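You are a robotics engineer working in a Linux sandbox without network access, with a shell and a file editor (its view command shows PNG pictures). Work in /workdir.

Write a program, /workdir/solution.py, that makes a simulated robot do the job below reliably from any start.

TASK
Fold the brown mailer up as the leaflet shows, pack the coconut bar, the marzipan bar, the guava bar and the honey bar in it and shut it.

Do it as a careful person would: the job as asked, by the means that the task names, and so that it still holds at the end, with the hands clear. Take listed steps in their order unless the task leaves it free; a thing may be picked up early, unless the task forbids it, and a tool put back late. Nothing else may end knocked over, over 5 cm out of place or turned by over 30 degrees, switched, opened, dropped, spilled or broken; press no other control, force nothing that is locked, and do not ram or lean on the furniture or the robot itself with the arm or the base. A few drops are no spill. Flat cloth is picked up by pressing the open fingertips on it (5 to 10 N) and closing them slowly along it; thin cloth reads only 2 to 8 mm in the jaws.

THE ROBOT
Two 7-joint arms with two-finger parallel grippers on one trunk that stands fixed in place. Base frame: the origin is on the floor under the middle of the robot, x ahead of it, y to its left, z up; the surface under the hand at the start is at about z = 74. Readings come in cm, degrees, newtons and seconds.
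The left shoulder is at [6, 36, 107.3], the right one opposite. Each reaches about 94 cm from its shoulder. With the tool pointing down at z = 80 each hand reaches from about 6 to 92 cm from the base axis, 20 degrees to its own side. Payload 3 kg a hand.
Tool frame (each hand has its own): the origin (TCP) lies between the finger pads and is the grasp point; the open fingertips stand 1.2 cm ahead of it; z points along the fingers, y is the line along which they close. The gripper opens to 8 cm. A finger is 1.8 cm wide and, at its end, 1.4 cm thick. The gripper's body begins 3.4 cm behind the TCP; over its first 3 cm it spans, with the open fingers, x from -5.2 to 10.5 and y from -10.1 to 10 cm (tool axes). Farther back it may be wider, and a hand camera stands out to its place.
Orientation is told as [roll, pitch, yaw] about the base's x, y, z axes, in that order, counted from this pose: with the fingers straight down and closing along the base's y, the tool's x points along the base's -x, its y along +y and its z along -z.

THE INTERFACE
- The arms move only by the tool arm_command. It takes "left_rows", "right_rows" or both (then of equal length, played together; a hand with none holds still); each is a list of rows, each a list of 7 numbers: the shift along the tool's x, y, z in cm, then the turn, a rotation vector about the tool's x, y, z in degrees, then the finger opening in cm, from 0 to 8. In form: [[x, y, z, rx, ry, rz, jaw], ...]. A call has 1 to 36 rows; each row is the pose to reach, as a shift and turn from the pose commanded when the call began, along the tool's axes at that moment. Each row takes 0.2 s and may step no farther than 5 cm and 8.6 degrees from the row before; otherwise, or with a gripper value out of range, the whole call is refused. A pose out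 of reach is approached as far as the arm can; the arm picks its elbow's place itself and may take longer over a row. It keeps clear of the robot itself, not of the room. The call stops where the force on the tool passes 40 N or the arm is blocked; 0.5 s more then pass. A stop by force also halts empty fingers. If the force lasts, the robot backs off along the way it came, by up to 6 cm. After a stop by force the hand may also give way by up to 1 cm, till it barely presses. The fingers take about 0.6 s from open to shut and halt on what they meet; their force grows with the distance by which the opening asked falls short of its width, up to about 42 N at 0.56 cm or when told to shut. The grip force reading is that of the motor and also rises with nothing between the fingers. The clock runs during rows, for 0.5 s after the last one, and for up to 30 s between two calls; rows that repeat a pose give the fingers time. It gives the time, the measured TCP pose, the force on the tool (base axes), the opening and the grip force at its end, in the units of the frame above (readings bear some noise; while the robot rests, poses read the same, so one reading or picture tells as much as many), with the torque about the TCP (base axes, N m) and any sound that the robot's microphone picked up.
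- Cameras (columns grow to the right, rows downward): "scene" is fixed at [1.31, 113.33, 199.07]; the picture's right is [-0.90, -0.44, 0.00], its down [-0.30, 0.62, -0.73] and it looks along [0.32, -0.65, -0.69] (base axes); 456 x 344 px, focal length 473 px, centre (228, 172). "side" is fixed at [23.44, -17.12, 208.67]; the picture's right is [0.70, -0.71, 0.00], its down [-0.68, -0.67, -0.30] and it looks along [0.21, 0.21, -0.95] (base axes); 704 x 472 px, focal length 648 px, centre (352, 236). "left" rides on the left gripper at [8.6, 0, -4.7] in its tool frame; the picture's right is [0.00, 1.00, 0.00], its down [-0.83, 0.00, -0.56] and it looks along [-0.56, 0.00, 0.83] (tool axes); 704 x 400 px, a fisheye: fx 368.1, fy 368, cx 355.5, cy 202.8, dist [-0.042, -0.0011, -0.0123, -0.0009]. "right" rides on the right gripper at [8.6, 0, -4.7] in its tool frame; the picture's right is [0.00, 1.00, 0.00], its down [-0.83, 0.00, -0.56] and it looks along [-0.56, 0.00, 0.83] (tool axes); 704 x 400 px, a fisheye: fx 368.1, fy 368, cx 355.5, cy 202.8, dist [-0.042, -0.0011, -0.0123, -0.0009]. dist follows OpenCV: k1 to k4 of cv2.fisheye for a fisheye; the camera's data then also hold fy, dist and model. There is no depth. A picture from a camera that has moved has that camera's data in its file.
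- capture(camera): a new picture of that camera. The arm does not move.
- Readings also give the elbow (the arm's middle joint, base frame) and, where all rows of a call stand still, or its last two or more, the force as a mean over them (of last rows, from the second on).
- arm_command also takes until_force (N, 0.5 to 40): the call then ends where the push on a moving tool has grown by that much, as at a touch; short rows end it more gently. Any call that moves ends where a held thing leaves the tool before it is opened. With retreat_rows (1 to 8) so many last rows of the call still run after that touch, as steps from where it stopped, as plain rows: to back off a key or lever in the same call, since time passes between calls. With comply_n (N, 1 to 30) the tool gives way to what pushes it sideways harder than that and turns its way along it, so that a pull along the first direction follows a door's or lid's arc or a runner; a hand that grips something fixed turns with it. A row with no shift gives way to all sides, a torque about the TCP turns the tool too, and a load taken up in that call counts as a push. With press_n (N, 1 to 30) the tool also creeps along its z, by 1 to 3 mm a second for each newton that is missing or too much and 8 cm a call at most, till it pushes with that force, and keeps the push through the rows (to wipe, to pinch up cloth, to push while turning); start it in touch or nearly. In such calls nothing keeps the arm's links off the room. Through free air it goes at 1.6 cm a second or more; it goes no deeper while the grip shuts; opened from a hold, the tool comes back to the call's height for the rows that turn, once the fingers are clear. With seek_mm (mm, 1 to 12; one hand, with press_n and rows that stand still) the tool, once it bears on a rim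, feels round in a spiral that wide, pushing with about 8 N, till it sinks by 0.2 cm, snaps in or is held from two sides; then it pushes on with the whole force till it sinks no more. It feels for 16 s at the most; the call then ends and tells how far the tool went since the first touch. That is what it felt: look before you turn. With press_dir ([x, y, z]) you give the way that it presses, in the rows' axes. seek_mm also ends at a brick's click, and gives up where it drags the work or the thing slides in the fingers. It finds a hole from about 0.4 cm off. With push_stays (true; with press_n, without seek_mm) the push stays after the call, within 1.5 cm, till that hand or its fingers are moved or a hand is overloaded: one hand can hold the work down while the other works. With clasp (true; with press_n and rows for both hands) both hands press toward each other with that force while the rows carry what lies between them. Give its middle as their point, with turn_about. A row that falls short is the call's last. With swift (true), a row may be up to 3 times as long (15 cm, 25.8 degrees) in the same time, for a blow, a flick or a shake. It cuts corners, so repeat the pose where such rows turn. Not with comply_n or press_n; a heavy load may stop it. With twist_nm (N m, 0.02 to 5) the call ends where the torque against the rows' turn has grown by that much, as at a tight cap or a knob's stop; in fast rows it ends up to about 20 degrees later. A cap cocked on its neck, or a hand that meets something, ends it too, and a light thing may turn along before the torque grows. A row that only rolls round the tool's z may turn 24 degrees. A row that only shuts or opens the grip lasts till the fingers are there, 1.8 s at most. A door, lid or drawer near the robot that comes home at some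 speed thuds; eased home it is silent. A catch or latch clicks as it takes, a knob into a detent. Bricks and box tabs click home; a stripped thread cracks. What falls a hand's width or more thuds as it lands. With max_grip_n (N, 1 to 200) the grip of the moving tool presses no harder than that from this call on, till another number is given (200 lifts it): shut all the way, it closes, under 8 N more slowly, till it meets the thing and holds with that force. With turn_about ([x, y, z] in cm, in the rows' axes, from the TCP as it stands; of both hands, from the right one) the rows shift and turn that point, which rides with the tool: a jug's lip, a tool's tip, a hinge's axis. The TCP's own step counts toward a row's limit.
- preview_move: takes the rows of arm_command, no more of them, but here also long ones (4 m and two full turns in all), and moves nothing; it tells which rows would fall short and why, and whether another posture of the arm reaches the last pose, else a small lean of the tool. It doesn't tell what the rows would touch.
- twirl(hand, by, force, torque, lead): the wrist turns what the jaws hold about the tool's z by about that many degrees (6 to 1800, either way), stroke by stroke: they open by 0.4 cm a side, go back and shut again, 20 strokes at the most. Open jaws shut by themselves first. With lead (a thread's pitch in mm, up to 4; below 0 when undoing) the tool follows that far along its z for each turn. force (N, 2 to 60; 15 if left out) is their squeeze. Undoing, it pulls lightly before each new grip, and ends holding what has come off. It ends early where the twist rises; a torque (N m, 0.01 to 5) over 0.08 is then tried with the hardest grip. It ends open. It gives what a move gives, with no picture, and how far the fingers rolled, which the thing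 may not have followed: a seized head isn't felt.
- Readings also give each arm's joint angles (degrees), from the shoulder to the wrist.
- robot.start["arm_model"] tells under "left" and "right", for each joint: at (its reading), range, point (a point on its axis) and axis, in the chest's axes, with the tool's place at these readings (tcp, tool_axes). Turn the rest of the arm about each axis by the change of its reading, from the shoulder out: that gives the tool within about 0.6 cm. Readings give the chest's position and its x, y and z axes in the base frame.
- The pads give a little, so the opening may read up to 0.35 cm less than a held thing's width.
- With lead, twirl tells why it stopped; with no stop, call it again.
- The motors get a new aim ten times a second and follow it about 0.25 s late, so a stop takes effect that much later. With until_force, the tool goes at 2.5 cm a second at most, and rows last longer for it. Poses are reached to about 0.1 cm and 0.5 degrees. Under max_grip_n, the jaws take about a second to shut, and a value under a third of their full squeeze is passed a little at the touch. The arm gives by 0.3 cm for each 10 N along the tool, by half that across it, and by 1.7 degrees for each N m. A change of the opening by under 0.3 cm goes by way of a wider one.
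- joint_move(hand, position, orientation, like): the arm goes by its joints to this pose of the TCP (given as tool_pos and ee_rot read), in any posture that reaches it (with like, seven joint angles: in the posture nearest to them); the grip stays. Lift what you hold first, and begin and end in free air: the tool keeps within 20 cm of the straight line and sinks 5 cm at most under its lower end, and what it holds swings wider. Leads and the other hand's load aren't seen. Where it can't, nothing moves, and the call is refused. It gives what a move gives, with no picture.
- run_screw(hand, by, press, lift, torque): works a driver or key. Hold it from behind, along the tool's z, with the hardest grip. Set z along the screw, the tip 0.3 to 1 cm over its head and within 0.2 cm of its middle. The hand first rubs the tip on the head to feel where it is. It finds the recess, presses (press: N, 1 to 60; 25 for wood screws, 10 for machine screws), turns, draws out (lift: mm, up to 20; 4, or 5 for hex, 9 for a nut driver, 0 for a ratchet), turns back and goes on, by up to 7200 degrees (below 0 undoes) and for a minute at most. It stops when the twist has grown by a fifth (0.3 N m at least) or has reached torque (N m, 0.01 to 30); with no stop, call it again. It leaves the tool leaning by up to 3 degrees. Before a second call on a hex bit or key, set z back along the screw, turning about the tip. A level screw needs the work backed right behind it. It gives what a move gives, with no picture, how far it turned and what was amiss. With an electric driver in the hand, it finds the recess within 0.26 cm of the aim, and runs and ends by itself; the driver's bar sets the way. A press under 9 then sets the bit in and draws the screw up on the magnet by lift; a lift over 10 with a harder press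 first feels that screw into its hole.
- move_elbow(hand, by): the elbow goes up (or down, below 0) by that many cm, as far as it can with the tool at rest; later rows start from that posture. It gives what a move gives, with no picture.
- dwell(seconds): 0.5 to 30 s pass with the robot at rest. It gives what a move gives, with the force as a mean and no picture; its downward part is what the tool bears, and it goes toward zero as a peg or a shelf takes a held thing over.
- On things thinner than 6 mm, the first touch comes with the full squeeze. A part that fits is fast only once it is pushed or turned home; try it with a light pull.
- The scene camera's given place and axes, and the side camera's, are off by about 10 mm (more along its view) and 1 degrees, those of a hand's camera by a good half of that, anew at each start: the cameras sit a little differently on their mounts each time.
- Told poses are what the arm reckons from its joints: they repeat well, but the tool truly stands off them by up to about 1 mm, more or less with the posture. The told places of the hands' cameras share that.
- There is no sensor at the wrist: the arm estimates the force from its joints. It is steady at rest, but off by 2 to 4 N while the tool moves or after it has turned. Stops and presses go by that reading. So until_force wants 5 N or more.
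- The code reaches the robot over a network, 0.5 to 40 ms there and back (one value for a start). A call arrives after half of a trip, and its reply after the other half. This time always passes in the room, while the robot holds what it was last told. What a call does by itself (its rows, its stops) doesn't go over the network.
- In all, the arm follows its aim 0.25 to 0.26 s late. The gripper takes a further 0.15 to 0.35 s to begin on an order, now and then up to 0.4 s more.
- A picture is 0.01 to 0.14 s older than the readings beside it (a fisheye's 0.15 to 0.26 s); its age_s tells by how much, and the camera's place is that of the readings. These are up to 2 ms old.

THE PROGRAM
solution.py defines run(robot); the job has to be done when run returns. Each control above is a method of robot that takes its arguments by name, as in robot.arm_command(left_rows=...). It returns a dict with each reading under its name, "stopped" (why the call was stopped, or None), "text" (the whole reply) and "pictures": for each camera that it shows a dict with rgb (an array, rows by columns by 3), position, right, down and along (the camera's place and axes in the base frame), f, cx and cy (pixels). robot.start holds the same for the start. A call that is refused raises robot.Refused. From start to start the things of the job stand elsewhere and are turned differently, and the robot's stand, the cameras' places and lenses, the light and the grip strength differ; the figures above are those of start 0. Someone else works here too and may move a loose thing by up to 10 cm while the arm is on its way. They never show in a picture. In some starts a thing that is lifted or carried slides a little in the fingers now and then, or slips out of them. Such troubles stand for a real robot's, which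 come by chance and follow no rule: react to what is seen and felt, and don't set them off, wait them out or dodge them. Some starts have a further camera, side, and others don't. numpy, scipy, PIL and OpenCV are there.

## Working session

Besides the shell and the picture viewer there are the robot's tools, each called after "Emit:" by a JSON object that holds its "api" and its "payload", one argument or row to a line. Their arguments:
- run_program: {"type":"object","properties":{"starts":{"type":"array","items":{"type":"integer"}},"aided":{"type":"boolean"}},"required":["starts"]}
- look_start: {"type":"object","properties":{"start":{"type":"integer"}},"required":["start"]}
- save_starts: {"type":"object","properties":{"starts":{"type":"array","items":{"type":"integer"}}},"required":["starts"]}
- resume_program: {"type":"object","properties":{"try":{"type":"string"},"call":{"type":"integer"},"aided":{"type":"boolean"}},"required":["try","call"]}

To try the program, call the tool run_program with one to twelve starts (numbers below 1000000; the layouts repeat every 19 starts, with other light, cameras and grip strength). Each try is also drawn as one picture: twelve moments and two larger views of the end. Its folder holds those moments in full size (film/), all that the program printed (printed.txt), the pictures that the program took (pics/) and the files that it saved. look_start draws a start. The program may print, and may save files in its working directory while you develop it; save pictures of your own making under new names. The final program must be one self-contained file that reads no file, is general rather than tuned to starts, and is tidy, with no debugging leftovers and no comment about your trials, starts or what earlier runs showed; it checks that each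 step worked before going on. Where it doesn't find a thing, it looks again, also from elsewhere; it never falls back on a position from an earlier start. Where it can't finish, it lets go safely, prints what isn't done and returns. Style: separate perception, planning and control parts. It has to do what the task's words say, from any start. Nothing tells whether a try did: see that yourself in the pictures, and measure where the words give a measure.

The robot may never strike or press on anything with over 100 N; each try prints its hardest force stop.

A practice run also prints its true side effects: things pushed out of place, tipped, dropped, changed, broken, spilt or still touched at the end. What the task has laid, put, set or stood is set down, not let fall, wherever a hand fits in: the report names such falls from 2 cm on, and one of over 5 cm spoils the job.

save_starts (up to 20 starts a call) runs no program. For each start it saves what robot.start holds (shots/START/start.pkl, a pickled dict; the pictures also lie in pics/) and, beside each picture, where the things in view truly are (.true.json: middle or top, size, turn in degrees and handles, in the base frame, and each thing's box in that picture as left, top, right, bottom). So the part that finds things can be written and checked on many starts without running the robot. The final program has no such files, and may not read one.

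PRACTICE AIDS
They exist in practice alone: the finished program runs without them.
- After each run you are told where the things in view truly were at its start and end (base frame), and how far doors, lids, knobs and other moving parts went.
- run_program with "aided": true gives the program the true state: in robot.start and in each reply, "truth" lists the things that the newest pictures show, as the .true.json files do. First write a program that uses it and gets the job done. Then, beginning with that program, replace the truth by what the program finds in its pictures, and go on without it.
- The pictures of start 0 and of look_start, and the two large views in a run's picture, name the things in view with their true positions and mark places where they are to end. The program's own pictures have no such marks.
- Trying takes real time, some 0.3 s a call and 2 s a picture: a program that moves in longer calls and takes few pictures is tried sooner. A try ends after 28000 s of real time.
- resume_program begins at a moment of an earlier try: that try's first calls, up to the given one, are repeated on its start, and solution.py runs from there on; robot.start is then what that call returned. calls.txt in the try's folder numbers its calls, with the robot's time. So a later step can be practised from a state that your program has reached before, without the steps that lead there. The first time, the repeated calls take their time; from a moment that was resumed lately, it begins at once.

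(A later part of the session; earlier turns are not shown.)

```bash
cd /workdir && sed -n 1,520p solution.py
```

```text
"""Fold the brown mailer, pack the four bars in it and shut it.

The parts, in order: geometry (frames and the mailer's shape), perception (what the
hand cameras show), planning (hand paths, as plain data), control (playing paths on
the robot) and the job (steps, their checks and retries).

Lengths are in cm, angles in degrees. A frame lies on the table; the mailer's has its
origin in the middle of the base, x to the right, y toward the lid and z up.
"""
import itertools
import re
from collections import namedtuple
from functools import partial

import cv2
import numpy as np
from scipy import ndimage
from scipy.optimize import least_squares
from scipy.spatial.transform import Rotation

LEFT, RIGHT = -1, 1
SIDES = (LEFT, RIGHT)
HAND = {LEFT: "left", RIGHT: "right"}

TABLE_Z = 74.0
STAND_X = 17.0          # the robot's stand, level with the table, ends here
FACING = -90.0          # yaw of a frame whose y points away from the robot
TIP = 1.2               # the fingertips stand this far ahead of the TCP
FINGER = 1.4            # a fingertip's thickness
HALF_FINGER = 0.9       # half its width
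HALF_CARD = 0.15        # half the card's thickness
BASE_X, BASE_Y = 9.85, 5.15
WALL = 4.88             # from a wall's foot to its top crease
LID = 9.72
RIM_X, RIM_Z = 9.5, 5.25
BAR = (6.0, 3.2, 1.7)


class Trouble(Exception):
    """A step did not work out."""


# ----------------------------------------------------------------------------
# Geometry
# ----------------------------------------------------------------------------

Pose = namedtuple("Pose", "pos rot jaw")


def vec(*values):
    return np.array(values, float)


def unit(angle):
    return vec(np.cos(np.radians(angle)), np.sin(np.radians(angle)))


def turn(*rotvec):
    return Rotation.from_rotvec(rotvec, degrees=True).as_matrix()


def wrap(angle, period=360.0):
    return (angle + period / 2) % period - period / 2


def outward(side):
    """Heading that puts a hand's camera on that hand's own side."""
    return 90.0 * side - 90.0


class Frame:
    """A place and a yaw on the table."""

    def __init__(self, x, y, yaw):
        self.xy = vec(x, y)
        self.yaw = float(yaw)
        self.origin = vec(x, y, TABLE_Z)
        self.axes = turn(0, 0, yaw)

    def world(self, points):
        return np.asarray(points, float) @ self.axes.T + self.origin

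    def local(self, points):
        return (np.asarray(points, float) - self.origin) @ self.axes

    def moved(self, x, y, yaw=0.0):
        return Frame(*self.world((x, y, 0))[:2], self.yaw + yaw)

    def offset(self, other):
        """The x, y and yaw by which this frame is moved onto the other."""
        return (*self.local(other.origin)[:2], other.yaw - self.yaw)

    def near(self, other, distance, angle):
        return (np.linalg.norm(self.xy - other.xy) < distance
                and abs(wrap(self.yaw - other.yaw)) < angle)

    def hand(self, point, heading, lean=(0, 0), using=(0, 0), jaw=None):
        """The hand pose that has the fingertip spot `using` (tool x, y) at `point`.

        `heading` is the direction from the fingers to the camera, and `lean` tips the
        wrist toward this frame's x and y. A jaw of None stays as it is.
        """
        rot = self.axes @ turn(-lean[1], lean[0], 0) @ turn(0, 0, heading) @ np.diag([1.0, -1, -1])
        return Pose(self.world(point) - rot @ vec(*using, TIP), rot, jaw)

    def corner(self, point, heading, lean):
        """The pose of a shut hand that has the lowest corner of its fingertips at `point`."""
        downhill = -np.sign(self.hand(point, heading, lean).rot[2, :2])
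        return self.hand(point, heading, lean, downhill * (HALF_FINGER, FINGER), 0)


Panel = namedtuple("Panel", "name parent hinge axis corners")


def cutting_pattern():
    """The flat mailer's panels, parents first; a positive fold turns a panel inward."""
    def both(half):
        return half + [(-x, y) for x, y in reversed(half)]

    def strip(x0, y0, x1, y1):
        return [(x0, -y0), (x1, -y1), (x1, y1), (x0, y0)]

    ear = [(9.5, 5.4), (14.2, 5.4), (14.2, 8.3), (11.7, 9.68), (9.5, 9.78)]
    wing = [(8.7, 10.33), (10, 10.78), (11.2, 12.1), (12.6, 14.5), (12.65, 17.8), (8.7, 19.15)]
    tuck = [(8.2, 19.75), (8.2, 22.05), (7.93, 23.05), (7.2, 23.78), (6.2, 24.05)]
    panels = [
        Panel("base", None, (0, 0), (1, 0), both([(BASE_X, -BASE_Y), (BASE_X, BASE_Y)])),
        Panel("front", "base", (0, -BASE_Y), (-1, 0), both([(9.5, -10), (9.5, -BASE_Y)])),
        Panel("back", "base", (0, BASE_Y), (1, 0), both([(9.5, BASE_Y), (9.5, 10.03)])),
        Panel("lid", "back", (0, 10.03), (1, 0), both([(8.7, 10.03), (8.7, 19.75)])),
        Panel("tuck", "lid", (0, 19.75), (1, 0), both(tuck)),
    ]
    for side in SIDES:
        for name, parent, corners in (
                ("front ear", "front", [(x, -y) for x, y in reversed(ear)]),
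                ("back ear", "back", ear),
                ("wing", "lid", wing),
                ("outer", "base", strip(BASE_X, 5.3, 14.7, 5.3)),
                ("top", ("outer", side), strip(14.7, 5.3, 15.4, 4.85)),
                ("inner", ("top", side), strip(15.4, 4.85, 20.1, 4.6))):
            mirrored = [(side * x, y) for x, y in corners][::side]
            panels.append(Panel((name, side), parent, (side * corners[0][0], 0), (0, -side), mirrored))
    return panels


def rim_samples(corners, spacing=1.0):
    """Points along a counter-clockwise outline, and the outline's direction at each."""
    points, directions = [], []
    for start, end in zip(np.array(corners, float), np.roll(corners, -1, axis=0)):
        length = np.linalg.norm(end - start)
        count = int(np.ceil(length / spacing))
        for share in np.r_[0, np.arange(0.5, count) / count]:
            points.append([*(start + share * (end - start)), HALF_CARD])
            directions.append([*(end - start) / length, 0])
    return np.array(points), np.array(directions)


PANELS = cutting_pattern()
RIMS = [rim_samples(panel.corners) for panel in PANELS]
RIM_ENDS = np.cumsum([len(points) for points, _ in RIMS])[:-1]


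class Mailer:
    """Where the mailer lies and how far each of its creases is folded."""

    def __init__(self, frame, folds=()):
        self.frame = frame
        self.folds = {panel.name: 0.0 for panel in PANELS}
        self.folds.update(folds)

    def placed(self, frame):
        return Mailer(frame, self.folds)

    def folded(self, folds):
        return Mailer(self.frame, {**self.folds, **folds})

    def rims(self):
        """Points on all panel rims, the rims' directions and the panels' normals."""
        placing = {None: (self.frame.axes, self.frame.origin)}
        parts = []
        for panel, (points, directions) in zip(PANELS, RIMS):
            axes, origin = placing[panel.parent]
            fold = turn(*vec(*panel.axis, 0) * self.folds[panel.name])
            hinge = vec(*panel.hinge, HALF_CARD)
            axes, origin = axes @ fold, origin + axes @ (hinge - fold @ hinge)
            placing[panel.name] = axes, origin
            parts.append((points @ axes.T + origin, directions @ axes.T,
                          np.tile(axes[:, 2], (len(points), 1))))
        return [np.concatenate(column) for column in zip(*parts)]


# ----------------------------------------------------------------------------
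# Perception
# ----------------------------------------------------------------------------

# Tints are (log red/green, log green/blue), counted from the grey of the table.
CARD_TINT = vec(0.22, 0.32)
BAR_TINTS = {"coconut": vec(0.55, -0.18), "marzipan": vec(-0.3, 0.45),
             "guava": vec(0.9, 0.25), "honey": vec(0.24, 1.0)}
BAR_HUES = {"coconut": -27, "marzipan": 135, "guava": 11, "honey": 82}
MOUNT_SPREAD = vec(0.5, 0.5, 1.0, 0.6, 0.6, 0.6)
# Blocks round a hand's fingers, body, camera and wrist: their spans along the tool's axes.
HAND_BLOCKS = (((-1.2, 1.2), (-2.8, 2.8), (-3.4, TIP)), ((-3, 3), (-10.4, 10.4), (-11, -3.2)),
               ((-5.4, 10.8), (-3, 3), (-11, -3.2)), ((-5.5, 5.5), (-5.5, 5.5), (-28, -10)))


def grid(xs, ys, z=TABLE_Z):
    return np.stack(np.meshgrid(xs, ys, [z], indexing="ij"), axis=-1)[:, :, 0]


class Camera:
    """What is learnt about a hand camera: its mounting error and how it sees the table."""

    def __init__(self):
        self.mount = np.zeros(6)
        self.grey = None


class View:
    """One picture from a hand camera, sorted by colour, without its own fingers and the other hand."""

    def __init__(self, picture, camera, jaw, other_hand):
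        self.picture, self.camera = picture, camera
        level = np.log(cv2.GaussianBlur(np.asarray(picture["rgb"], np.float32), (0, 0), 0.8) + 2)
        self.lit = level.max(axis=2) > np.median(level) - 1.0
        height, width = self.lit.shape
        row, column = np.mgrid[:height, :width]
        off = np.abs(column - picture["cx"])
        fingers = (row > 0.78 * height) & (off > 0.025 * (jaw - 2) * width)
        self.usable = ~fingers & ~self._covered_by(other_hand) & (np.hypot(off, row - picture["cy"]) < 0.5 * width)
        chroma = level[..., :2] - level[..., 1:]
        if camera.grey is None:
            camera.grey = self._table_chroma(chroma)
        self.tint = chroma - camera.grey
        self.brown = np.clip(self.tint.sum(axis=2) / CARD_TINT.sum(), -0.1, 1.1)
        self.smooth = cv2.GaussianBlur(self.tint, (0, 0), 1.2)
        self.card = np.linalg.norm(self.smooth - CARD_TINT, axis=2) < 0.13
        self.grey = np.linalg.norm(self.smooth, axis=2) < 0.1

    def _covered_by(self, hand):
        mask = np.zeros(self.lit.shape, np.uint8)
        for spans in HAND_BLOCKS:
            corners = hand.pos + vec(*itertools.product(*spans)) @ hand.rot.T
            cv2.fillConvexPoly(mask, cv2.convexHull(self.project(corners).astype(np.int32)), 1)
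        return mask > 0

    def _table_chroma(self, chroma):
        """The table is the least warm of the large things in front of the robot."""
        pixels = self.project(grid(np.arange(45, 63), np.arange(-45, 46)).reshape(-1, 3))
        seen = np.column_stack([self.sample(chroma[..., i], pixels) for i in range(2)])
        seen = seen[np.isfinite(seen[:, 0])]
        warmth = seen.sum(axis=1)
        return np.median(seen[warmth < np.percentile(warmth, 10) + 0.2], axis=0)

    def place(self):
        axes = np.column_stack([self.picture[key] for key in ("right", "down", "along")])
        mount = self.camera.mount
        return vec(*self.picture["position"]) + axes @ mount[:3], axes @ turn(*mount[3:])

    def _bend(self, angle):
        return angle * np.polyval([*self.picture["dist"][::-1], 1], angle ** 2)

    def project(self, points):
        origin, axes = self.place()
        x, y, z = np.moveaxis((points - origin) @ axes, -1, 0)
        radius = np.hypot(x, y) + 1e-9
        angle = np.minimum(np.arctan2(radius, z), 1.3)
        scale = self._bend(angle) / radius
        return np.stack([self.picture["cx"] + self.picture["f"] * x * scale,
                         self.picture["cy"] + self.picture["fy"] * y * scale], axis=-1)

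    def cast(self, pixels, z):
        """Where the pixels' rays meet the level `z`."""
        origin, axes = self.place()
        flat = (pixels - vec(self.picture["cx"], self.picture["cy"])) / (self.picture["f"], self.picture["fy"])
        radius = np.linalg.norm(flat, axis=1, keepdims=True) + 1e-9
        angles = np.linspace(0, 1.3, 200)
        angle = np.interp(radius, self._bend(angles), angles)
        rays = np.hstack([flat / radius * np.sin(angle), np.cos(angle)]) @ axes.T
        return origin[:2] + rays[:, :2] * (z - origin[2]) / np.minimum(rays[:, 2:], -0.05)

    def wrappers(self, name):
        """Masks of this bar's colour: plain, in light thrown by card, and grown over what a sheen has paled."""
        tints = vec(BAR_TINTS[name], *BAR_TINTS.values(), 1.1 * CARD_TINT)
        squares = (tints ** 2).sum(axis=1)

        def wins(scores, least=0):
            return (scores[..., 0] >= scores.max(axis=2)) & (scores[..., 0] > least)

        plain, browned = (wins((self.tint - cast * CARD_TINT) @ tints.T - squares / 2) for cast in (0, 0.7))
        pale = ndimage.binary_opening(wins(self.smooth @ tints.T / np.sqrt(squares), 0.13), iterations=3)
        tinted = ndimage.binary_opening(self.smooth @ tints[0] / np.sqrt(squares[0]) > 0.15, iterations=3)
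        return plain, browned, *(ndimage.binary_propagation(plain, mask=plain | more) for more in (pale, tinted))

    def sample(self, image, pixels, unseen=np.nan, order=1):
        where = [pixels[..., 1], pixels[..., 0]]
        values = ndimage.map_coordinates(image.astype(np.float32), where, order=order)
        return np.where(ndimage.map_coordinates(self.usable, where, order=0), values, unseen)

    def silhouette(self, mailer):
        mask = np.zeros(self.lit.shape, np.uint8)
        for outline in np.split(self.project(mailer.rims()[0]), RIM_ENDS):
            cv2.fillPoly(mask, [outline.round().astype(np.int32)], 1)
        return mask


def search_mailer(views, mailer, reach, swing):
    """The rough pose, within `reach` and `swing` of the given one, that lies best on card."""
    points = mailer.frame.local(mailer.rims()[0][::8])
    shifts = grid(*[np.arange(-r, r + 1, 2.0) for r in reach], 0).reshape(-1, 3)
    nearness = [np.exp(-ndimage.distance_transform_edt(~ndimage.binary_opening(view.card, iterations=3)) / 8)
                for view in views]
    best = (-1, None)
    for yaw in mailer.frame.yaw + np.arange(-swing, swing + 1, 7.5):
        world = Frame(*mailer.frame.xy, yaw).world(points) + shifts[:, None]
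        scores = sum(view.sample(near, view.project(world), 0.5, 0).mean(axis=1)
                     for view, near in zip(views, nearness))
        if scores.max() > best[0]:
            best = scores.max(), Frame(*mailer.frame.xy + shifts[scores.argmax(), :2], yaw)
    return mailer.placed(best[1])


Edges = namedtuple("Edges", "index face normal pixel expected")


def find_edges(view, mailer, reach):
    """For rim points on the mailer's silhouette, where the card ends in the picture."""
    points, directions, faces = mailer.rims()
    pixels = view.project(points)
    along = view.project(points + 0.1 * directions) - pixels
    normal = along[:, ::-1] * (1, -1) / (np.linalg.norm(along, axis=1, keepdims=True) + 1e-9)
    beyond = view.project(points + 0.1 * np.cross(directions, faces)) - pixels
    normal *= np.sign((beyond * normal).sum(axis=1, keepdims=True))
    across = view.project(points + HALF_CARD * faces) - pixels
    face = np.sign((across * normal).sum(axis=1, keepdims=True))
    pixels = pixels + face * across

    def profile(image, offsets, starts=0):
        return view.sample(image, pixels[:, None] + (starts + offsets)[..., None] * normal[:, None])

    cover = profile(view.silhouette(mailer), vec(-8, -5, 2, 5, 8))
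    on_outline = (np.abs(cover - (1, 1, 0, 0, 0)) < 0.5).all(axis=1)
    offsets = np.arange(-reach, reach + 1.0)
    inside = sum(profile(view.brown, offsets - gap) for gap in (2, 4, 6)) / 3
    outside = sum(profile(view.brown, offsets + gap) for gap in (2, 4, 6)) / 3
    drop = np.where((inside > 0.7) & (inside - outside > 0.4), inside - outside, 0)
    rough = offsets[(drop * (1 - 0.2 * np.abs(offsets) / reach)).argmax(axis=1)][:, None]
    close = profile(view.brown, np.arange(-5.5, 6), rough)
    high, low = close[:, :2].mean(axis=1), close[:, -2:].mean(axis=1)
    exact = rough[:, 0] - 4 + (close[:, 2:-2].sum(axis=1) - 8 * low) / np.maximum(high - low, 0.1)
    index = np.flatnonzero(on_outline & (drop.max(axis=1) > 0) & (high - low > 0.4) & np.isfinite(exact))
    found = pixels + exact[:, None] * normal
    return Edges(index, face[index], normal[index], found[index], on_outline.sum())


def fit_mailer(views, guess, loose=(), calibrate=False):
    """Fit the mailer's outline to the views; returns it and the share of outline matched.

    `loose` gives the creases to fit too, each with how uncertain it is. With `calibrate`
    the cameras' mounting errors are fitted as well, and kept.
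    """
    loose = dict(loose)
    cameras = list(dict.fromkeys(view.camera for view in views)) if calibrate else []
    spread = np.concatenate([[5, 5, 20], list(loose.values()), *[MOUNT_SPREAD] * len(cameras)])

    def build(values):
        for camera, mount in zip(cameras, values[3 + len(loose):].reshape(-1, 6)):
            camera.mount = mount
        folds = {name: guess.folds[name] + change for name, change in zip(loose, values[3:])}
        return guess.folded(folds).placed(guess.frame.moved(*values[:3]))

    def misses(values):
        points, _, faces = build(values).rims()
        return np.concatenate([
            ((view.project(points[e.index] + HALF_CARD * e.face * faces[e.index]) - e.pixel)
             * e.normal).sum(axis=1) for view, e in zip(views, edges)])

    def residuals(values):
        miss = misses(values) / tolerance
        return np.r_[tolerance * np.sign(miss) * np.sqrt(np.log1p(miss ** 2)), 2 * values / spread]

    values = np.zeros(len(spread))
    for reach, tolerance in ((24, 6.0), (14, 3.0), (8, 1.5), (5, 1.0)):
        edges = [find_edges(view, build(values), reach) for view in views]
        values = least_squares(residuals, values, x_scale=spread, max_nfev=8).x
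    matched = (np.abs(misses(values)) < 3).sum()
    return build(values), matched / max(sum(e.expected for e in edges), 40)


def search_fold(views, mailer, name):
    """The mailer with this crease at the angle whose silhouette covers card rather than table."""
    angles = vec(mailer.folds[name], *range(0, 111, 5))
    scores = -5 * np.abs(angles - angles[0])
    for view in views:
        masks = np.array([view.silhouette(mailer.folded({name: angle})) > 0 for angle in angles])
        telling = view.usable & ~ndimage.binary_dilation(masks.all(axis=0), iterations=6)
        scores += [int(view.card[mask].sum()) - int(view.grey[mask].sum()) for mask in masks & telling]
    return mailer.folded({name: angles[scores.argmax()]})


def track_mailer(views, mailer, changed):
    """Fit the mailer near where it was, or else further off; the `changed` creases are sought first."""
    best = (mailer, 0)
    for lost in (False, True):
        guess = search_mailer(views, mailer, (12, 12), 60) if lost else mailer
        for name in changed:
            guess = search_fold(views, guess, name)
        loose = {name: 6 if name in changed else 2.5 for name in guess.folds}
        best = max(best, fit_mailer(views, guess, loose), key=lambda fit: fit[1])
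        if best[1] > 0.7:
            break
    return best


def find_table(views):
    """The frame on the table's front edge, straight ahead of the robot."""
    xs, ys = np.arange(17, 60, 0.25), np.arange(-40, 41, 1.0)
    best = (-1, None)
    for angle in np.arange(-8, 8.1, 0.5):
        points = Frame(0, 0, angle).world(grid(xs, ys, 0))
        step = 0
        for view in views:
            grey = np.cumsum(view.sample(view.grey - 0.5, view.project(points), 0), axis=0)
            step += np.maximum(grey[18:] - grey[6:-12] - 2 * (grey[6:-12] - grey[:-18]) - 6, 0).sum(axis=1)
        if step.max() > best[0]:
            best = step.max(), Frame(0, 0, angle).moved(xs[6 + step.argmax()], 0, FACING)
    return best[1] if best[0] > 100 else None


# `perch` is the height of the wall that a bar has come to rest on, else 0.
Bar = namedtuple("Bar", "frame size misfit perch")
BEARINGS = unit(np.arange(0, 360, 10))


def fit_block(outline, eye, box):
    """The bar whose silhouette, cast from `eye` on the level of a bar's top, is `outline`.

    It may lie flat or on its side. With `box` it may also lie in that one's shade,
    where only its top shows, or on one of its side walls.
    """
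    def misses(values, size, levels):
        corners = Frame(*values[:3]).world(list(itertools.product(*np.outer(size[:2], (-0.5, 0.5)), levels)))
        cast = eye[:2] + (corners - eye)[:, :2] * (TABLE_Z + BAR[2] - eye[2]) / (corners - eye)[:, 2:]
        return np.r_[(cast @ BEARINGS).max(axis=0) + values[3] - (outline @ BEARINGS).max(axis=0), 3 * values[3]]

    flat, on_side = vec(*BAR), vec(BAR[0], BAR[2], BAR[1])
    shapes = [(flat, (0, flat[2]), 0, 1), (on_side, (0, on_side[2]), 0, 1.5)]
    if box:
        shapes += [(flat, [flat[2] + 2 * HALF_CARD], 0, 1), (flat, (RIM_Z, RIM_Z + flat[2]), RIM_Z, 1)]
    found = []
    for (size, levels, perch, doubt), yaw in itertools.product(shapes, (0, 60, 120)):
        fit = least_squares(misses, [*outline.mean(axis=0), yaw, 0], args=(size, levels),
                            x_scale=[1, 1, 20, 1], max_nfev=12)
        frame = Frame(*fit.x[:3])
        if not perch or abs(abs(box.local(frame.origin)[0]) - RIM_X) < 0.8:
            found.append(Bar(frame, size, doubt * np.sqrt(np.mean(fit.fun ** 2)), perch))
    return min(found, key=lambda bar: bar.misfit)


def find_bars(view, mask, box):
    """Bars fitted to each patch of the mask that the view shows in full."""
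    labels, _ = ndimage.label(ndimage.binary_opening(mask & view.lit) if box else mask)
    cut_off = np.unique(labels[ndimage.binary_dilation(~view.usable, iterations=4, border_value=1)])
    areas = np.bincount(labels.ravel())
    blobs = [(view.cast(np.argwhere(labels == label)[:, ::-1], TABLE_Z + BAR[2]), label in cut_off)
             for label in np.argsort(-areas[1:])[:8] + 1 if areas[label] > 40]
    found = []
    for seed, _ in blobs[:4]:
        parts = [blob for blob in blobs if np.linalg.norm(blob[0].mean(axis=0) - seed.mean(axis=0)) < 4]
        if not any(cut for _, cut in parts):
            outline = cv2.convexHull(np.concatenate([part for part, _ in parts]).astype(np.float32))
            found.append(fit_block(outline[:, 0].astype(float), view.place()[0], box))
    return found


def wrapper_contrast(view, bar):
    """The tint of a bar's top against its white label, if that is up; this cancels light thrown by card."""
    def colours(length, across):
        spots = grid(np.linspace(-length, length, 15), across, 1).reshape(-1, 3) * bar.size
        pixels = view.project(bar.frame.world(spots + (0, 0, bar.perch)))
        layers = view.tint[..., 0], view.tint[..., 1], view.picture["rgb"][..., 1]
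        return np.column_stack([view.sample(layer, pixels, 0, 0) for layer in layers])

    wrapper = np.median(colours(0.4, [-0.4, -0.36, 0.36, 0.4])[:, :2], axis=0)
    middle = colours(0.3, np.linspace(-0.22, 0.22, 7))
    label = np.median(middle[middle[:, 2] >= np.percentile(middle[:, 2], 65), :2], axis=0)
    return wrapper - label if np.linalg.norm(wrapper - label) > 0.2 else wrapper


def find_bar(views, name, box=None):
    """The best sighting of a bar. With `box` it is sought in or next to that, where a rough outline will do."""
    found = []
    for view in views:
        for bar in itertools.chain(*[find_bars(view, mask, box) for mask in view.wrappers(name)]):
            contrast = wrapper_contrast(view, bar)
            alike = abs(wrap(np.degrees(np.arctan2(*contrast[::-1])) - BAR_HUES[name])) < 22
            near = not box or bar.frame.near(box, 20, 360)
            if alike and near and bar.misfit < (0.5 if box and np.linalg.norm(contrast) > 0.5 else 0.27):
                found.append(bar)
    return min(found, key=lambda bar: bar.misfit, default=None)


# ----------------------------------------------------------------------------
# Planning
# ----------------------------------------------------------------------------

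PIVOT = 3.2             # the flat mailer turns in the least room about this y
TURNING_ROOM = 21.7     # the radius that it then sweeps
SLIDE_EXCESS = 1.12
PRESS_SPOTS = ((12.3, 0), (6, -1.5), (6, 1.5), (3.5, -7.6), (6.5, -7.6), (6.5, 7.6), (0, 15), (5, 13.5), (5, 16.5))
FLAT_X, BOX_X = 41, 46  # the least distance from the robot for work on the flat mailer and on the box
WORK_ROOM = 29.0        # the hands need this much free table to either side
PINCH_X = 7.2           # where the front wall is held
OUTER_SLOT, INNER_SLOT, SLOT_Y = 5.4, 1.8, -0.9
BAR_GRIP_N, FULL_GRIP_N = 12, 200


class Move:
    """Waypoints for one hand or both, with the largest step (cm) and swing (degrees) per row.
```

```bash
cd /workdir && sed -n 520,1000p solution.py
```

```text
    `wait` repeats the last row; `settle` marks an end in free air, where the measured pose
    becomes the new reference; `carry` ends the move if the load slips out. Further options
    go to the robot's arm command.
    """

    def __init__(self, paths, step=4.0, swing=7.3, wait=0, settle=False, carry=False, **options):
        self.paths = {side: [path] if isinstance(path, Pose) else list(path)
                      for side, path in paths.items()}
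        self.step, self.swing, self.wait, self.settle, self.carry = step, swing, wait, settle, carry
        self.options = options


Hold = namedtuple("Hold", "take release")


def on_panel(hinge, angle, radius, off=HALF_CARD):
    """In a section across a crease: the point just behind a panel that stands at `angle`."""
    return vec(*hinge) + radius * unit(angle) + off * unit(angle - 90)


def behind_flap(angle, radius, half_size):
    """The middle of a square fingertip that touches a flap from behind, from its hinge."""
    return on_panel((0, 0), angle, radius, HALF_CARD + np.abs(unit(angle - 90)) @ half_size)


def at_height(pose, z):
    return pose._replace(pos=vec(*pose.pos[:2], TABLE_Z + TIP + z))


def raised(pose):
    return at_height(pose, max(pose.pos[2] - TABLE_Z - TIP, 13))


def both_hands(pose_of, sides=SIDES, **options):
    return Move({side: pose_of(side) for side in sides}, **options)


# Looking ---------------------------------------------------------------------

def survey_moves(shift):
    """High views of the table: one wide across it and one from either side."""
    spot = Frame(50, 0, FACING).moved(*shift)
    return [both_hands(lambda side: spot.hand((22 * side, -2, 32), -90, (0, 22), jaw=8), settle=True),
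            both_hands(lambda side: spot.hand((24 * side, 0, 34), outward(side), jaw=8), settle=True)]


def corner_views():
    """High views of the table's near and far corners."""
    return [both_hands(lambda side: Frame(x, 0, FACING).hand((36 * side, 0, 28), -90, (0, lean), jaw=8),
                       settle=True) for x, lean in ((44, 15), (56, 0))]


def view_from_above(box, sides):
    x, y = box.moved(0, BASE_Y).xy
    spot = Frame(np.clip(x, 36, 62), np.clip(y, -12, 12), FACING)
    return both_hands(lambda side: spot.hand((16 * side, 0, 22), outward(side), jaw=8), sides, settle=True)


def view_from_front(box, sides):
    def pose(side):
        heading = 35 * side - 90
        return box.hand((18 * side, -9, 21), 50 * side - 90, 14 * unit(heading), jaw=8)
    return both_hands(pose, sides, settle=True)


def view_into(box, side, pose):
    """Look straight down over a side wall, so that it hides nothing in the box or beside it."""
    return Move({side: [raised(pose), box.hand((9 * side, 0.5, 15), -90, jaw=8)]}, settle=True, wait=4,
                max_grip_n=FULL_GRIP_N)


def rest_pose(side):
    return Frame(45, 0, FACING).hand((24 * side, 0, 26), outward(side))


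def back_off(poses):
    """Open a little; hands that are down at the work slide out along their fingers, and go up and apart."""
    def path(side):
        pose = poses[side]
        out = pose.pos - 8 * pose.rot[:, 2]
        return [pose._replace(pos=pos, jaw=None) for pos in (out, out + (0, -6 * side, 6))]
    return [both_hands(lambda side: poses[side]._replace(jaw=min(poses[side].jaw + 2.5, 8)),
                       wait=3, max_grip_n=FULL_GRIP_N),
            *[Move({side: path(side)}, step=1.5, settle=True)
              for side in sorted(SIDES, key=lambda side: -poses[side].pos[2]) if poses[side].pos[2] < TABLE_Z + 21]]


# Sliding the flat mailer -------------------------------------------------------

def edge_place(table):
    """Where the front wall sticks out over the table's edge, to be lifted from below."""
    return table.moved(np.clip(31 - table.xy[0], 0, 8), 7.8)


def work_place(table, mailer):
    """As near the table's edge as the arms can work, to keep clear of what stands at the back."""
    nearest = FLAT_X if mailer.folds["back"] < 45 else BOX_X
    return table.moved(0, max(nearest - table.xy[0], 9))


def is_at_edge(box, table):
    x, y, _ = edge_place(table).local(box.origin)
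    return abs(x) < 2 and abs(y) < 0.7 and abs(wrap(box.yaw - table.yaw)) < 3.5


def slide_route(box, table):
    """The poses by which the flat mailer gets to the edge place; it turns where there is room."""
    goal = edge_place(table)
    if abs(wrap(goal.yaw - box.yaw)) < 22:
        return [goal]
    pivot = table.moved(0, max(15.5, STAND_X + TURNING_ROOM - table.xy[0])).xy
    start, end = (Frame(*pivot, yaw).moved(0, -PIVOT) for yaw in (box.yaw, goal.yaw))
    return [end, goal] if box.near(start, 4, 1) else [start, end, goal]


def pivot_between(start, end, share):
    first, last = start.moved(0, PIVOT), end.moved(0, PIVOT)
    return Frame(*first.xy + share * (last.xy - first.xy), start.yaw + share * wrap(end.yaw - start.yaw))


def next_stop(box, table):
    """As far along the route as one stroke takes the mailer."""
    goal = slide_route(box, table)[0]
    strokes = max(1, np.linalg.norm(goal.xy - box.xy) / 11, abs(wrap(goal.yaw - box.yaw)) / 50)
    return pivot_between(box, goal, 1 / strokes).moved(0, -PIVOT)


def slide_spots(course, table):
    """For each hand a spot to press on: clear of creases, on the table, and abreast of the other."""
    def awkwardness(pair):
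        left, right = (np.array([table.local(frame.world((*spot, 0))) for frame in course]) for spot in pair)
        gap, nearest = right - left, min(left[:, 1].min(), right[:, 1].min())
        return (np.abs(gap[:, 0] - 23).max() + 0.5 * np.abs(gap[:, 1]).max() + 10 * max(4 - nearest, 0)
                + 0.4 * np.linalg.norm(np.mean(pair, axis=0) - (0, PIVOT)) + max(34 - table.xy[0] - nearest, 0))
    spots = [(side * x, y) for side in SIDES for x, y in PRESS_SPOTS]
    return dict(zip(SIDES, min(itertools.permutations(spots, 2), key=awkwardness)))


def slide_stroke(box, table):
    """Both hands press a fingertip's corner on the flat mailer and slide it; they go further, as card lags."""
    goal = next_stop(box, table)
    course = [pivot_between(box, goal, share).moved(0, -PIVOT) for share in np.linspace(0, SLIDE_EXCESS, 5)]
    spots = slide_spots(course, table)

    def press(side, frame, z):
        # Near the robot the hand also leans ahead, lest it come in line with its forearm.
        ahead = np.interp(course[2].moved(*spots[side]).xy[0], [42, 54], [35, 0])
        spot = Frame(*frame.moved(*spots[side]).xy, FACING + ahead * side)
        return spot.corner((0, 0, z), 50 * side - 90, (24 * side, 0))

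    def over(frames, z, **options):
        return both_hands(lambda side: [press(side, frame, z) for frame in frames], **options)

    return [over(course[:1], 7, settle=True),
            over(course[:1], 1.5, settle=True),
            over(course[:1], -0.15, step=0.5, wait=1),
            over(course[1:], -0.15, step=0.5, until_force=20),
            over(course[-1:], 8)]


# Front and back wall -----------------------------------------------------------

def crease_front(box):
    """The right hand holds the base down; the left wedges the overhanging wall up."""
    def press(y, z):
        return box.corner((0, y, z), 100, 26 * unit(65))

    def wedge(y, z, lean=22):
        return box.hand((0, y, z), -90, (0, -lean), (-HALF_FINGER, 0), 4)

    def lift(angle):
        preload, lean = np.interp(angle, [10, 35], [0.2, 0]), np.interp(angle, [50, 100], [22, 30])
        rim = on_panel((-BASE_Y, HALF_CARD), 180 - angle, 4.85 - preload, -HALF_CARD)
        return wedge(*rim + np.interp(angle, [0, 30, 100], [0.8, 1.4, 0.9]) * unit(lean - 90), lean)

    return [Move({LEFT: [box.hand((-22, -6, 12), -90), wedge(-11, 8)],
                  RIGHT: [box.hand((14, 4, 12), 90, (0, 22)), press(3, 8)]}, settle=True),
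            Move({LEFT: wedge(-10.8, -0.7), RIGHT: press(0, 1.5)}, step=2, settle=True),
            Move({RIGHT: press(0, -0.7)}, step=0.5, wait=2),
            Move({LEFT: [lift(angle) for angle in (0, 5, 10, 15, *range(20, 101, 10))]}, step=0.5),
            Move({LEFT: [lift(80), lift(60), lift(45), wedge(-10, 3), wedge(-11, 8)]}, step=1.5),
            Move({RIGHT: press(3, 8)}),
            Move({LEFT: box.hand((-20, -6, 14), -90), RIGHT: box.hand((22, 4, 14), 0)}, settle=True)]


def wall_pinch(box, side, x, y=-BASE_Y, z=0.65, jaw=0, lean=5):
    return box.hand((x, y, z), outward(side), (lean * side, 0), jaw=jaw)


def carried(box, pose, shift, pitch=0):
    """`pose`, pitched about the front wall's crease and then shifted."""
    crease, tilt = box.world((0, -BASE_Y, HALF_CARD)), turn(*box.axes[:, 0] * pitch)
    return Pose(crease + tilt @ (pose.pos - crease) + box.axes @ shift, tilt @ pose.rot, pose.jaw)


def deep_hold(mailer, side):
    """Pinch the front wall from above, right down to its foot, which sets it upright."""
    box = mailer.frame
    pinch = partial(wall_pinch, box, side, PINCH_X * side)
    y, jaw = (-BASE_Y, 3.5) if mailer.folds["front"] > 75 else (-7.3, 8)
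    beside = box.hand((18 * side, -8, 12), outward(side), jaw=jaw)
    return Hold([Move({side: [beside, pinch(y, 7, jaw)]}, settle=True),
                 Move({side: pinch(y, jaw=jaw)}, step=1.5, wait=1),
                 Move({side: [pinch(y, jaw=3.5), pinch()]}, step=0.5, wait=5)],
                [Move({side: [pinch(jaw=gap) for gap in (1, 2, 3, 4, 8)]}, wait=3),
                 Move({side: [pinch(-7.3, 1, 8), pinch(-7.3, 7, 8)]}, step=2),
                 Move({side: beside._replace(jaw=8)}, settle=True)])


def crease_back(box):
    """With the back wall pressed down, swing the base up by the pinched front wall."""
    def press(z):
        return box.hand((6, 8.8, z), 60, 28 * unit(60), (HALF_FINGER, 0), 0)

    def swing(*angles):
        pinch = wall_pinch(box, LEFT, -PINCH_X)
        return [carried(box, pinch, vec(0, *2 * BASE_Y * (unit(180 - angle) + (1, 0))), -0.22 * angle)
                for angle in angles]

    return [Move({RIGHT: [box.hand((16, 12, 12), 60, jaw=0), press(5), press(1.5)]}, settle=True),
            Move({RIGHT: press(-0.6)}, step=0.4, wait=1),
            Move({LEFT: swing(5, 10, 20, 30, 40, 50, 62)}, step=1),
            Move({LEFT: swing(50, 40, 30)}, step=2),
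            Move({RIGHT: [press(2), box.hand((20, 14, 6), 60, 20 * unit(60)), box.hand((26, 4, 12), 0)]}),
            Move({LEFT: swing(20, 10, 3)}, step=2),
            Move({LEFT: swing(0)}, step=0.3)]


def raise_back(box):
    """Get a finger under the lifted lid and push it well past upright, so that it stays up."""
    def press(z):
        return box.hand((-18.3, 0, z), outward(LEFT), (-18, 0), (HALF_FINGER, 0), 5.5)

    def push(angle, out=0):
        spot = on_panel((BASE_Y, HALF_CARD - np.interp(angle, [60, 90], [2, 0])), angle, 16)
        return box.hand((6.8 + out, *spot), outward(RIGHT), (34, 0), (-HALF_FINGER, FINGER), 0)

    return [Move({LEFT: [press(9), press(2.5)], RIGHT: [box.hand((22, 14, 12), 0, jaw=0), push(17, 7)]},
                 settle=True),
            Move({LEFT: press(-0.6)}, step=0.4, wait=1),
            Move({RIGHT: [push(angle) for angle in (17, *range(30, 131, 10), 138)]}, step=2),
            Move({RIGHT: [push(angle) for angle in (130, 115, 100, 85, 70, 60)] + [push(60, 9)]}, step=3),
            Move({LEFT: [press(6), box.hand((-22, -4, 14), outward(LEFT))],
                  RIGHT: [push(60, 14), box.hand((24, 0, 18), outward(RIGHT))]}, settle=True)]


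def seat_pinch(box, side):
    """Lifting the mailer for a moment lets a wall that jams aslant slide flat between the pads."""
    pinch = wall_pinch(box, side, PINCH_X * side)
    return [Move({side: carried(box, pinch, vec(0, 0, 4.2), 16)}, step=0.8, wait=2),
            Move({side: pinch}, step=0.5, wait=1)]


def tow(box, goal, side, pose):
    """Take the mailer to `goal` with the hand that holds it, now at `pose`."""
    there = Pose(goal.world(box.local(pose.pos)), goal.axes @ box.axes.T @ pose.rot, 0)
    return Move({side: there}, step=1, swing=3, wait=1)


# Side walls ------------------------------------------------------------------

def fold_ears(box, side):
    """Sweep both ears of one side far inward, with one finger of the open hand."""
    def front_ear(angle):
        x, y = behind_flap(angle, 3.2, (0.87, 0.7))
        return 9.5 + x, y - BASE_Y

    def back_ear(angle, radius, half_size):
        x, y = behind_flap(angle, radius, half_size)
        return 9.5 + x, 6.5 - y

    def from_side(x, y, z, lean):
        return box.hand((x * side, y, z), outward(side), (lean * side, 0), (0, -4.7 * side), 8)

    def from_front(x, y, z=2.8):
        lean = side * np.interp(x, [6, 10], [8, 0]), -np.interp(x, [7, 14], [30, 15])
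        return box.hand((x * side, y, z), -90, lean, (0, 4.7 * side), 8)

    def front_sweep(angles, z=2.8):
        return [from_side(*front_ear(angle), z, 20) for angle in angles]

    def back_sweep(angles):
        return [from_front(*back_ear(angle, 3.2, (0.7, 0.8))) for angle in angles]

    return [
        Move({side: front_sweep([-25], 9.8) + front_sweep([-25])}, settle=True),
        Move({side: front_sweep(range(0, 166, 15))}, step=1, wait=1),
        Move({side: front_sweep((135, 105, 75)) + [
            from_side(13.5, -2.5, 6.5, 25), from_side(13.5, 8.8, 6.5, 33), from_side(13.3, 8.8, 3, 33)]}, step=2),
        Move({side: [from_side(*back_ear(angle, 3.4, (0.87, 0.7)), 3, 33) for angle in range(0, 76, 15)]},
             step=1, wait=1),
        Move({side: [from_side(17, 4.5, 3.5, 30), from_side(20, 2, 8, 15), from_front(18, 3, 6),
                     from_front(15.5, 6)]}, step=2.5, settle=True),
        Move({side: back_sweep(range(45, 166, 15))}, step=1, wait=1),
        Move({side: back_sweep((135, 105, 75)) + [from_front(14, 2.5, 7), box.hand((22 * side, 0, 10), -90)]},
             step=2, settle=True)]


def raise_side(box, side):
    """The holding hand lifts the mailer and sets its side flap down on a finger, which folds it up."""
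    pinch = wall_pinch(box, -side, -PINCH_X * side)

    def lifted(height, pitch=0):
        return carried(box, pinch, vec(0, 0, height), pitch)

    def finger(x, z, lean=35):
        return box.hand((x * side, 0, z), outward(side), (lean * side, 0), (-HALF_FINGER, 0), 0)

    def under(angle):
        lean = np.interp(angle, [30, 70], [35, 25])
        return finger(*on_panel((BASE_X, HALF_CARD), angle, 10.4) - 2 * unit(90 - lean), lean)

    return [Move({side: finger(24, 9, 20)}, settle=True),
            Move({-side: [lifted(0.5), lifted(8.5, 36)], side: [finger(24, 9, 20), finger(22.5, 4.2)]},
                 step=2, swing=6.4),
            Move({side: finger(18.9, 4.2)}, step=1.5),
            Move({-side: lifted(0.6), side: under(33)}, step=1, swing=4.5),
            Move({-side: lifted(-0.2)}, step=0.25),
            Move({side: [under(angle) for angle in (42, 51, 60, 70)]}, step=1),
            Move({side: [under(55), under(42), finger(21, 7, 25), finger(22, 11, 5)]}, step=2.5, settle=True)]


def ear_hold(mailer, side):
    """Hold the front and back wall upright by pressing on both ear tips of one side.

    The fingers take the back ear down till they meet the front one, and draw both over the base.
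    """
    box, start = mailer.frame, min(mailer.folds["back"], 86)

    def press(y, z, x=10.15):
        return box.hand((x * side, y, z), 45 * side - 90, (12 * side, 0), jaw=0)

    def on_back_ear(wall_angle, above=0):
        y, z = on_panel((BASE_Y, HALF_CARD), wall_angle, 3.28, -3.85)
        return press(y - 1.53, z + above)

    beside = box.hand((16 * side, -2, 11), 45 * side - 90, jaw=0)
    return Hold([Move({side: [beside, on_back_ear(start, 1.5)]}, settle=True),
                 Move({side: map(on_back_ear, np.linspace(start, 86, 4))}, step=0.4, wait=1),
                 Move({side: [press(0, 3.4), press(0, 3.35, 9.6)]}, step=0.2, wait=1)],
                [Move({side: [press(0, 7), beside]}, step=2, settle=True)])


def inner_finger(box, side, x, z, jaw, face=FINGER):
    """The hand over a side wall, placed by the inner finger's back, or with `face` 0 by its pad."""
    return box.hand((x * side, -1, z), -90, (0, -5), (0, side * (jaw / 2 + face)), jaw)


def astride(box, side, jaw, z):
    return inner_finger(box, side, 9.53 - jaw / 2, z, jaw, 0)


def squeeze(box, side, *stages):
    """Close in on the inner wall by stages of (jaw, height), with the outer pad staying at the outer wall."""
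    return [Move({side: inner_finger(box, side, 10.1 - jaw, z, jaw, 0)}, step=0.3, wait=2) for jaw, z in stages]


def roll_side(box, side, curled):
    """Push the side flap upright and roll it over the ears; one that is already `curled` is stroked inward."""
    finger = partial(inner_finger, box, side)

    def push(angle):
        return finger(*on_panel((BASE_X, HALF_CARD - 1), angle, 10.4), 0)

    def bend(angle):
        x, z = on_panel((9.5, 5.1), angle, 4.3)
        return finger(x, z, 9.3 - x)

    if curled:
        over = [Move({side: [finger(17, 11, 4.1), finger(16, 5.7, 4.1)]}, settle=True),
                Move({side: [finger(5.2, 5.7, 4.1), bend(178)]}, step=0.6, wait=1)]
    else:
        over = [Move({side: [finger(21.5, 11, 0), finger(21.2, 1.2, 0)]}, settle=True),
                Move({side: [push(angle) for angle in (12, 18, 27, *range(35, 86, 10), 93)]}, step=1),
                Move({side: [bend(angle) for angle in (*range(105, 166, 15), 178)]}, step=0.5, wait=1)]
    return over + squeeze(box, side, (3.6, 4.25), (3.2, 3.3), (2.6, 2.5), (2.2, 2.45), (1.8, 2.45), (1.45, 2.5))


def seat_tab(box, side, pinch):
    """Pinch the rolled wall's foot to a width that brings it over the slot, and press it home with the palm."""
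    return [*squeeze(box, side, (2.3, 2), (2.3, 1.1), (1.8, 1.1), (1.35, 1.1)),
            Move({side: astride(box, side, 1, 1.15)._replace(jaw=pinch)}, wait=4),
            Move({side: astride(box, side, 1, 1.15)}, wait=3),
            Move({side: astride(box, side, 1, 0.15)}, step=0.2, wait=1)]


def leave_side(box, side):
    """Free the wall's foot, press the tab to its full depth with the palm, and rise."""
    return [Move({side: astride(box, side, 1.6, 0.5)}, wait=3),
            Move({side: astride(box, side, 1.6, 0)}, step=0.2, wait=1),
            Move({side: astride(box, side, 3, 0.6)}, wait=2),
            Move({side: [astride(box, side, 3, 7), box.hand((22 * side, -5, 12), -90)]}, settle=True)]


# Bars ------------------------------------------------------------------------

GRIP_Z = 0.8            # the fingertips' height over a held bar's underside
CARRY_Z = 3.6


def footprint(bar, box):
    """A bar's least and greatest x and y in the mailer's frame."""
    corners = box.local(bar.frame.world(bar.size * list(itertools.product((-0.5, 0.5), (-0.5, 0.5), [0]))))
    return corners[:, :2].min(axis=0), corners[:, :2].max(axis=0)


def is_inside(bar, box):
    return not bar.perch and (np.abs(box.local(bar.frame.origin)[:2]) < (RIM_X, BASE_Y)).all()


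def is_stowed(bar, box):
    """Whether a bar in the box leaves room for the lid's wings."""
    low, high = footprint(bar, box)
    return max(-low[0], high[0]) < 7.7


def is_hemmed_in(bar, mailer):
    """Whether a hand that takes this bar would brush the raised mailer."""
    return not bar.perch and mailer.folds["back"] > 45 and abs(mailer.frame.local(bar.frame.origin)[0]) < 24


def is_in_the_way(xy, box, table):
    """Whether a bar here would meet the sliding mailer or the working hands."""
    route = [box] + slide_route(box, table)
    swept = np.concatenate([Mailer(pivot_between(start, end, share).moved(0, -PIVOT)).rims()[0][:, :2]
                            for start, end in zip(route, route[1:]) for share in np.linspace(0.1, 1, 15)])
    return abs(table.local((*xy, 0))[0]) < WORK_ROOM or np.linalg.norm(swept - xy, axis=1).min() < 5


def parking_place(bar, others, box, table):
    """The nearest free place for a bar, on its own side of the mailer."""
    side = side_of(bar, box, table)
    first = max(8, 40 - table.xy[0])
    places = [table.moved(side * x, first + y) for x in (33, 39, 45, 51) for y in range(0, 21, 4)]
    for place in sorted(places, key=lambda place: np.linalg.norm(place.xy - bar.frame.xy)):
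        if (all(np.linalg.norm(place.xy - other.frame.xy) > 9 for other in others)
                and not is_in_the_way(place.xy, box, table)):
            return place
    raise Trouble("there is no free place to put a bar aside")


def side_of(bar, box, table):
    return RIGHT if table.local(bar.frame.origin)[0] > table.local(box.moved(0, PIVOT).origin)[0] else LEFT


def over_bar(bar, side, z, jaw):
    handy = FACING + 45 * side - 90
    spin = handy + wrap(bar.frame.yaw - handy, 180) - bar.frame.yaw
    return bar.frame.hand((0, 0, z + bar.perch), spin, jaw=jaw)


def make_way(bar, side):
    """Where the other hand waits while this one works on the bar."""
    return Frame(45, side * max(side * bar.frame.xy[1] + 35, 24), FACING).hand((0, 0, 22), -45 * side - 90, jaw=8)


def reach_bar(bar, side, pose):
    """Come down over a bar, feeling for anything that stands in the hand's way."""
    return [Move({side: [raised(pose), over_bar(bar, side, 16, 8)], -side: make_way(bar, side)}, settle=True),
            Move({side: over_bar(bar, side, 5.5, 8)}, step=0.5, settle=True, until_force=10)]


def open_spot(bar, others, mailer):
    """Where to drag a bar that the hand cannot get at, away from the others, in the mailer's frame."""
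    box = mailer.frame
    x, y, _ = box.local(bar.frame.origin)
    if is_hemmed_in(bar, mailer):
        spots = [(27 * np.sign(x), max(y, -3) + shift) for shift in (0, 4, 8)]
    else:
        spots = [(x, y + shift) for shift in (-7, 7) if y + shift > -4] + [(x + 7 * np.sign(x), y)]
    return max(spots, key=lambda spot: min(8, *[np.linalg.norm(box.moved(*spot).xy - other.frame.xy)
                                                for other in others]))


def touch_bar(bar, box, side, pose):
    """Bring the shut fingers down on the top of a bar that they cannot get round."""
    ahead, aside = np.abs(bar.frame.xy - box.xy)
    stance = (outward(side), (12 * side, 0)) if aside > 17 and ahead < 14 else (-90, (0, -8))

    def over(z):
```

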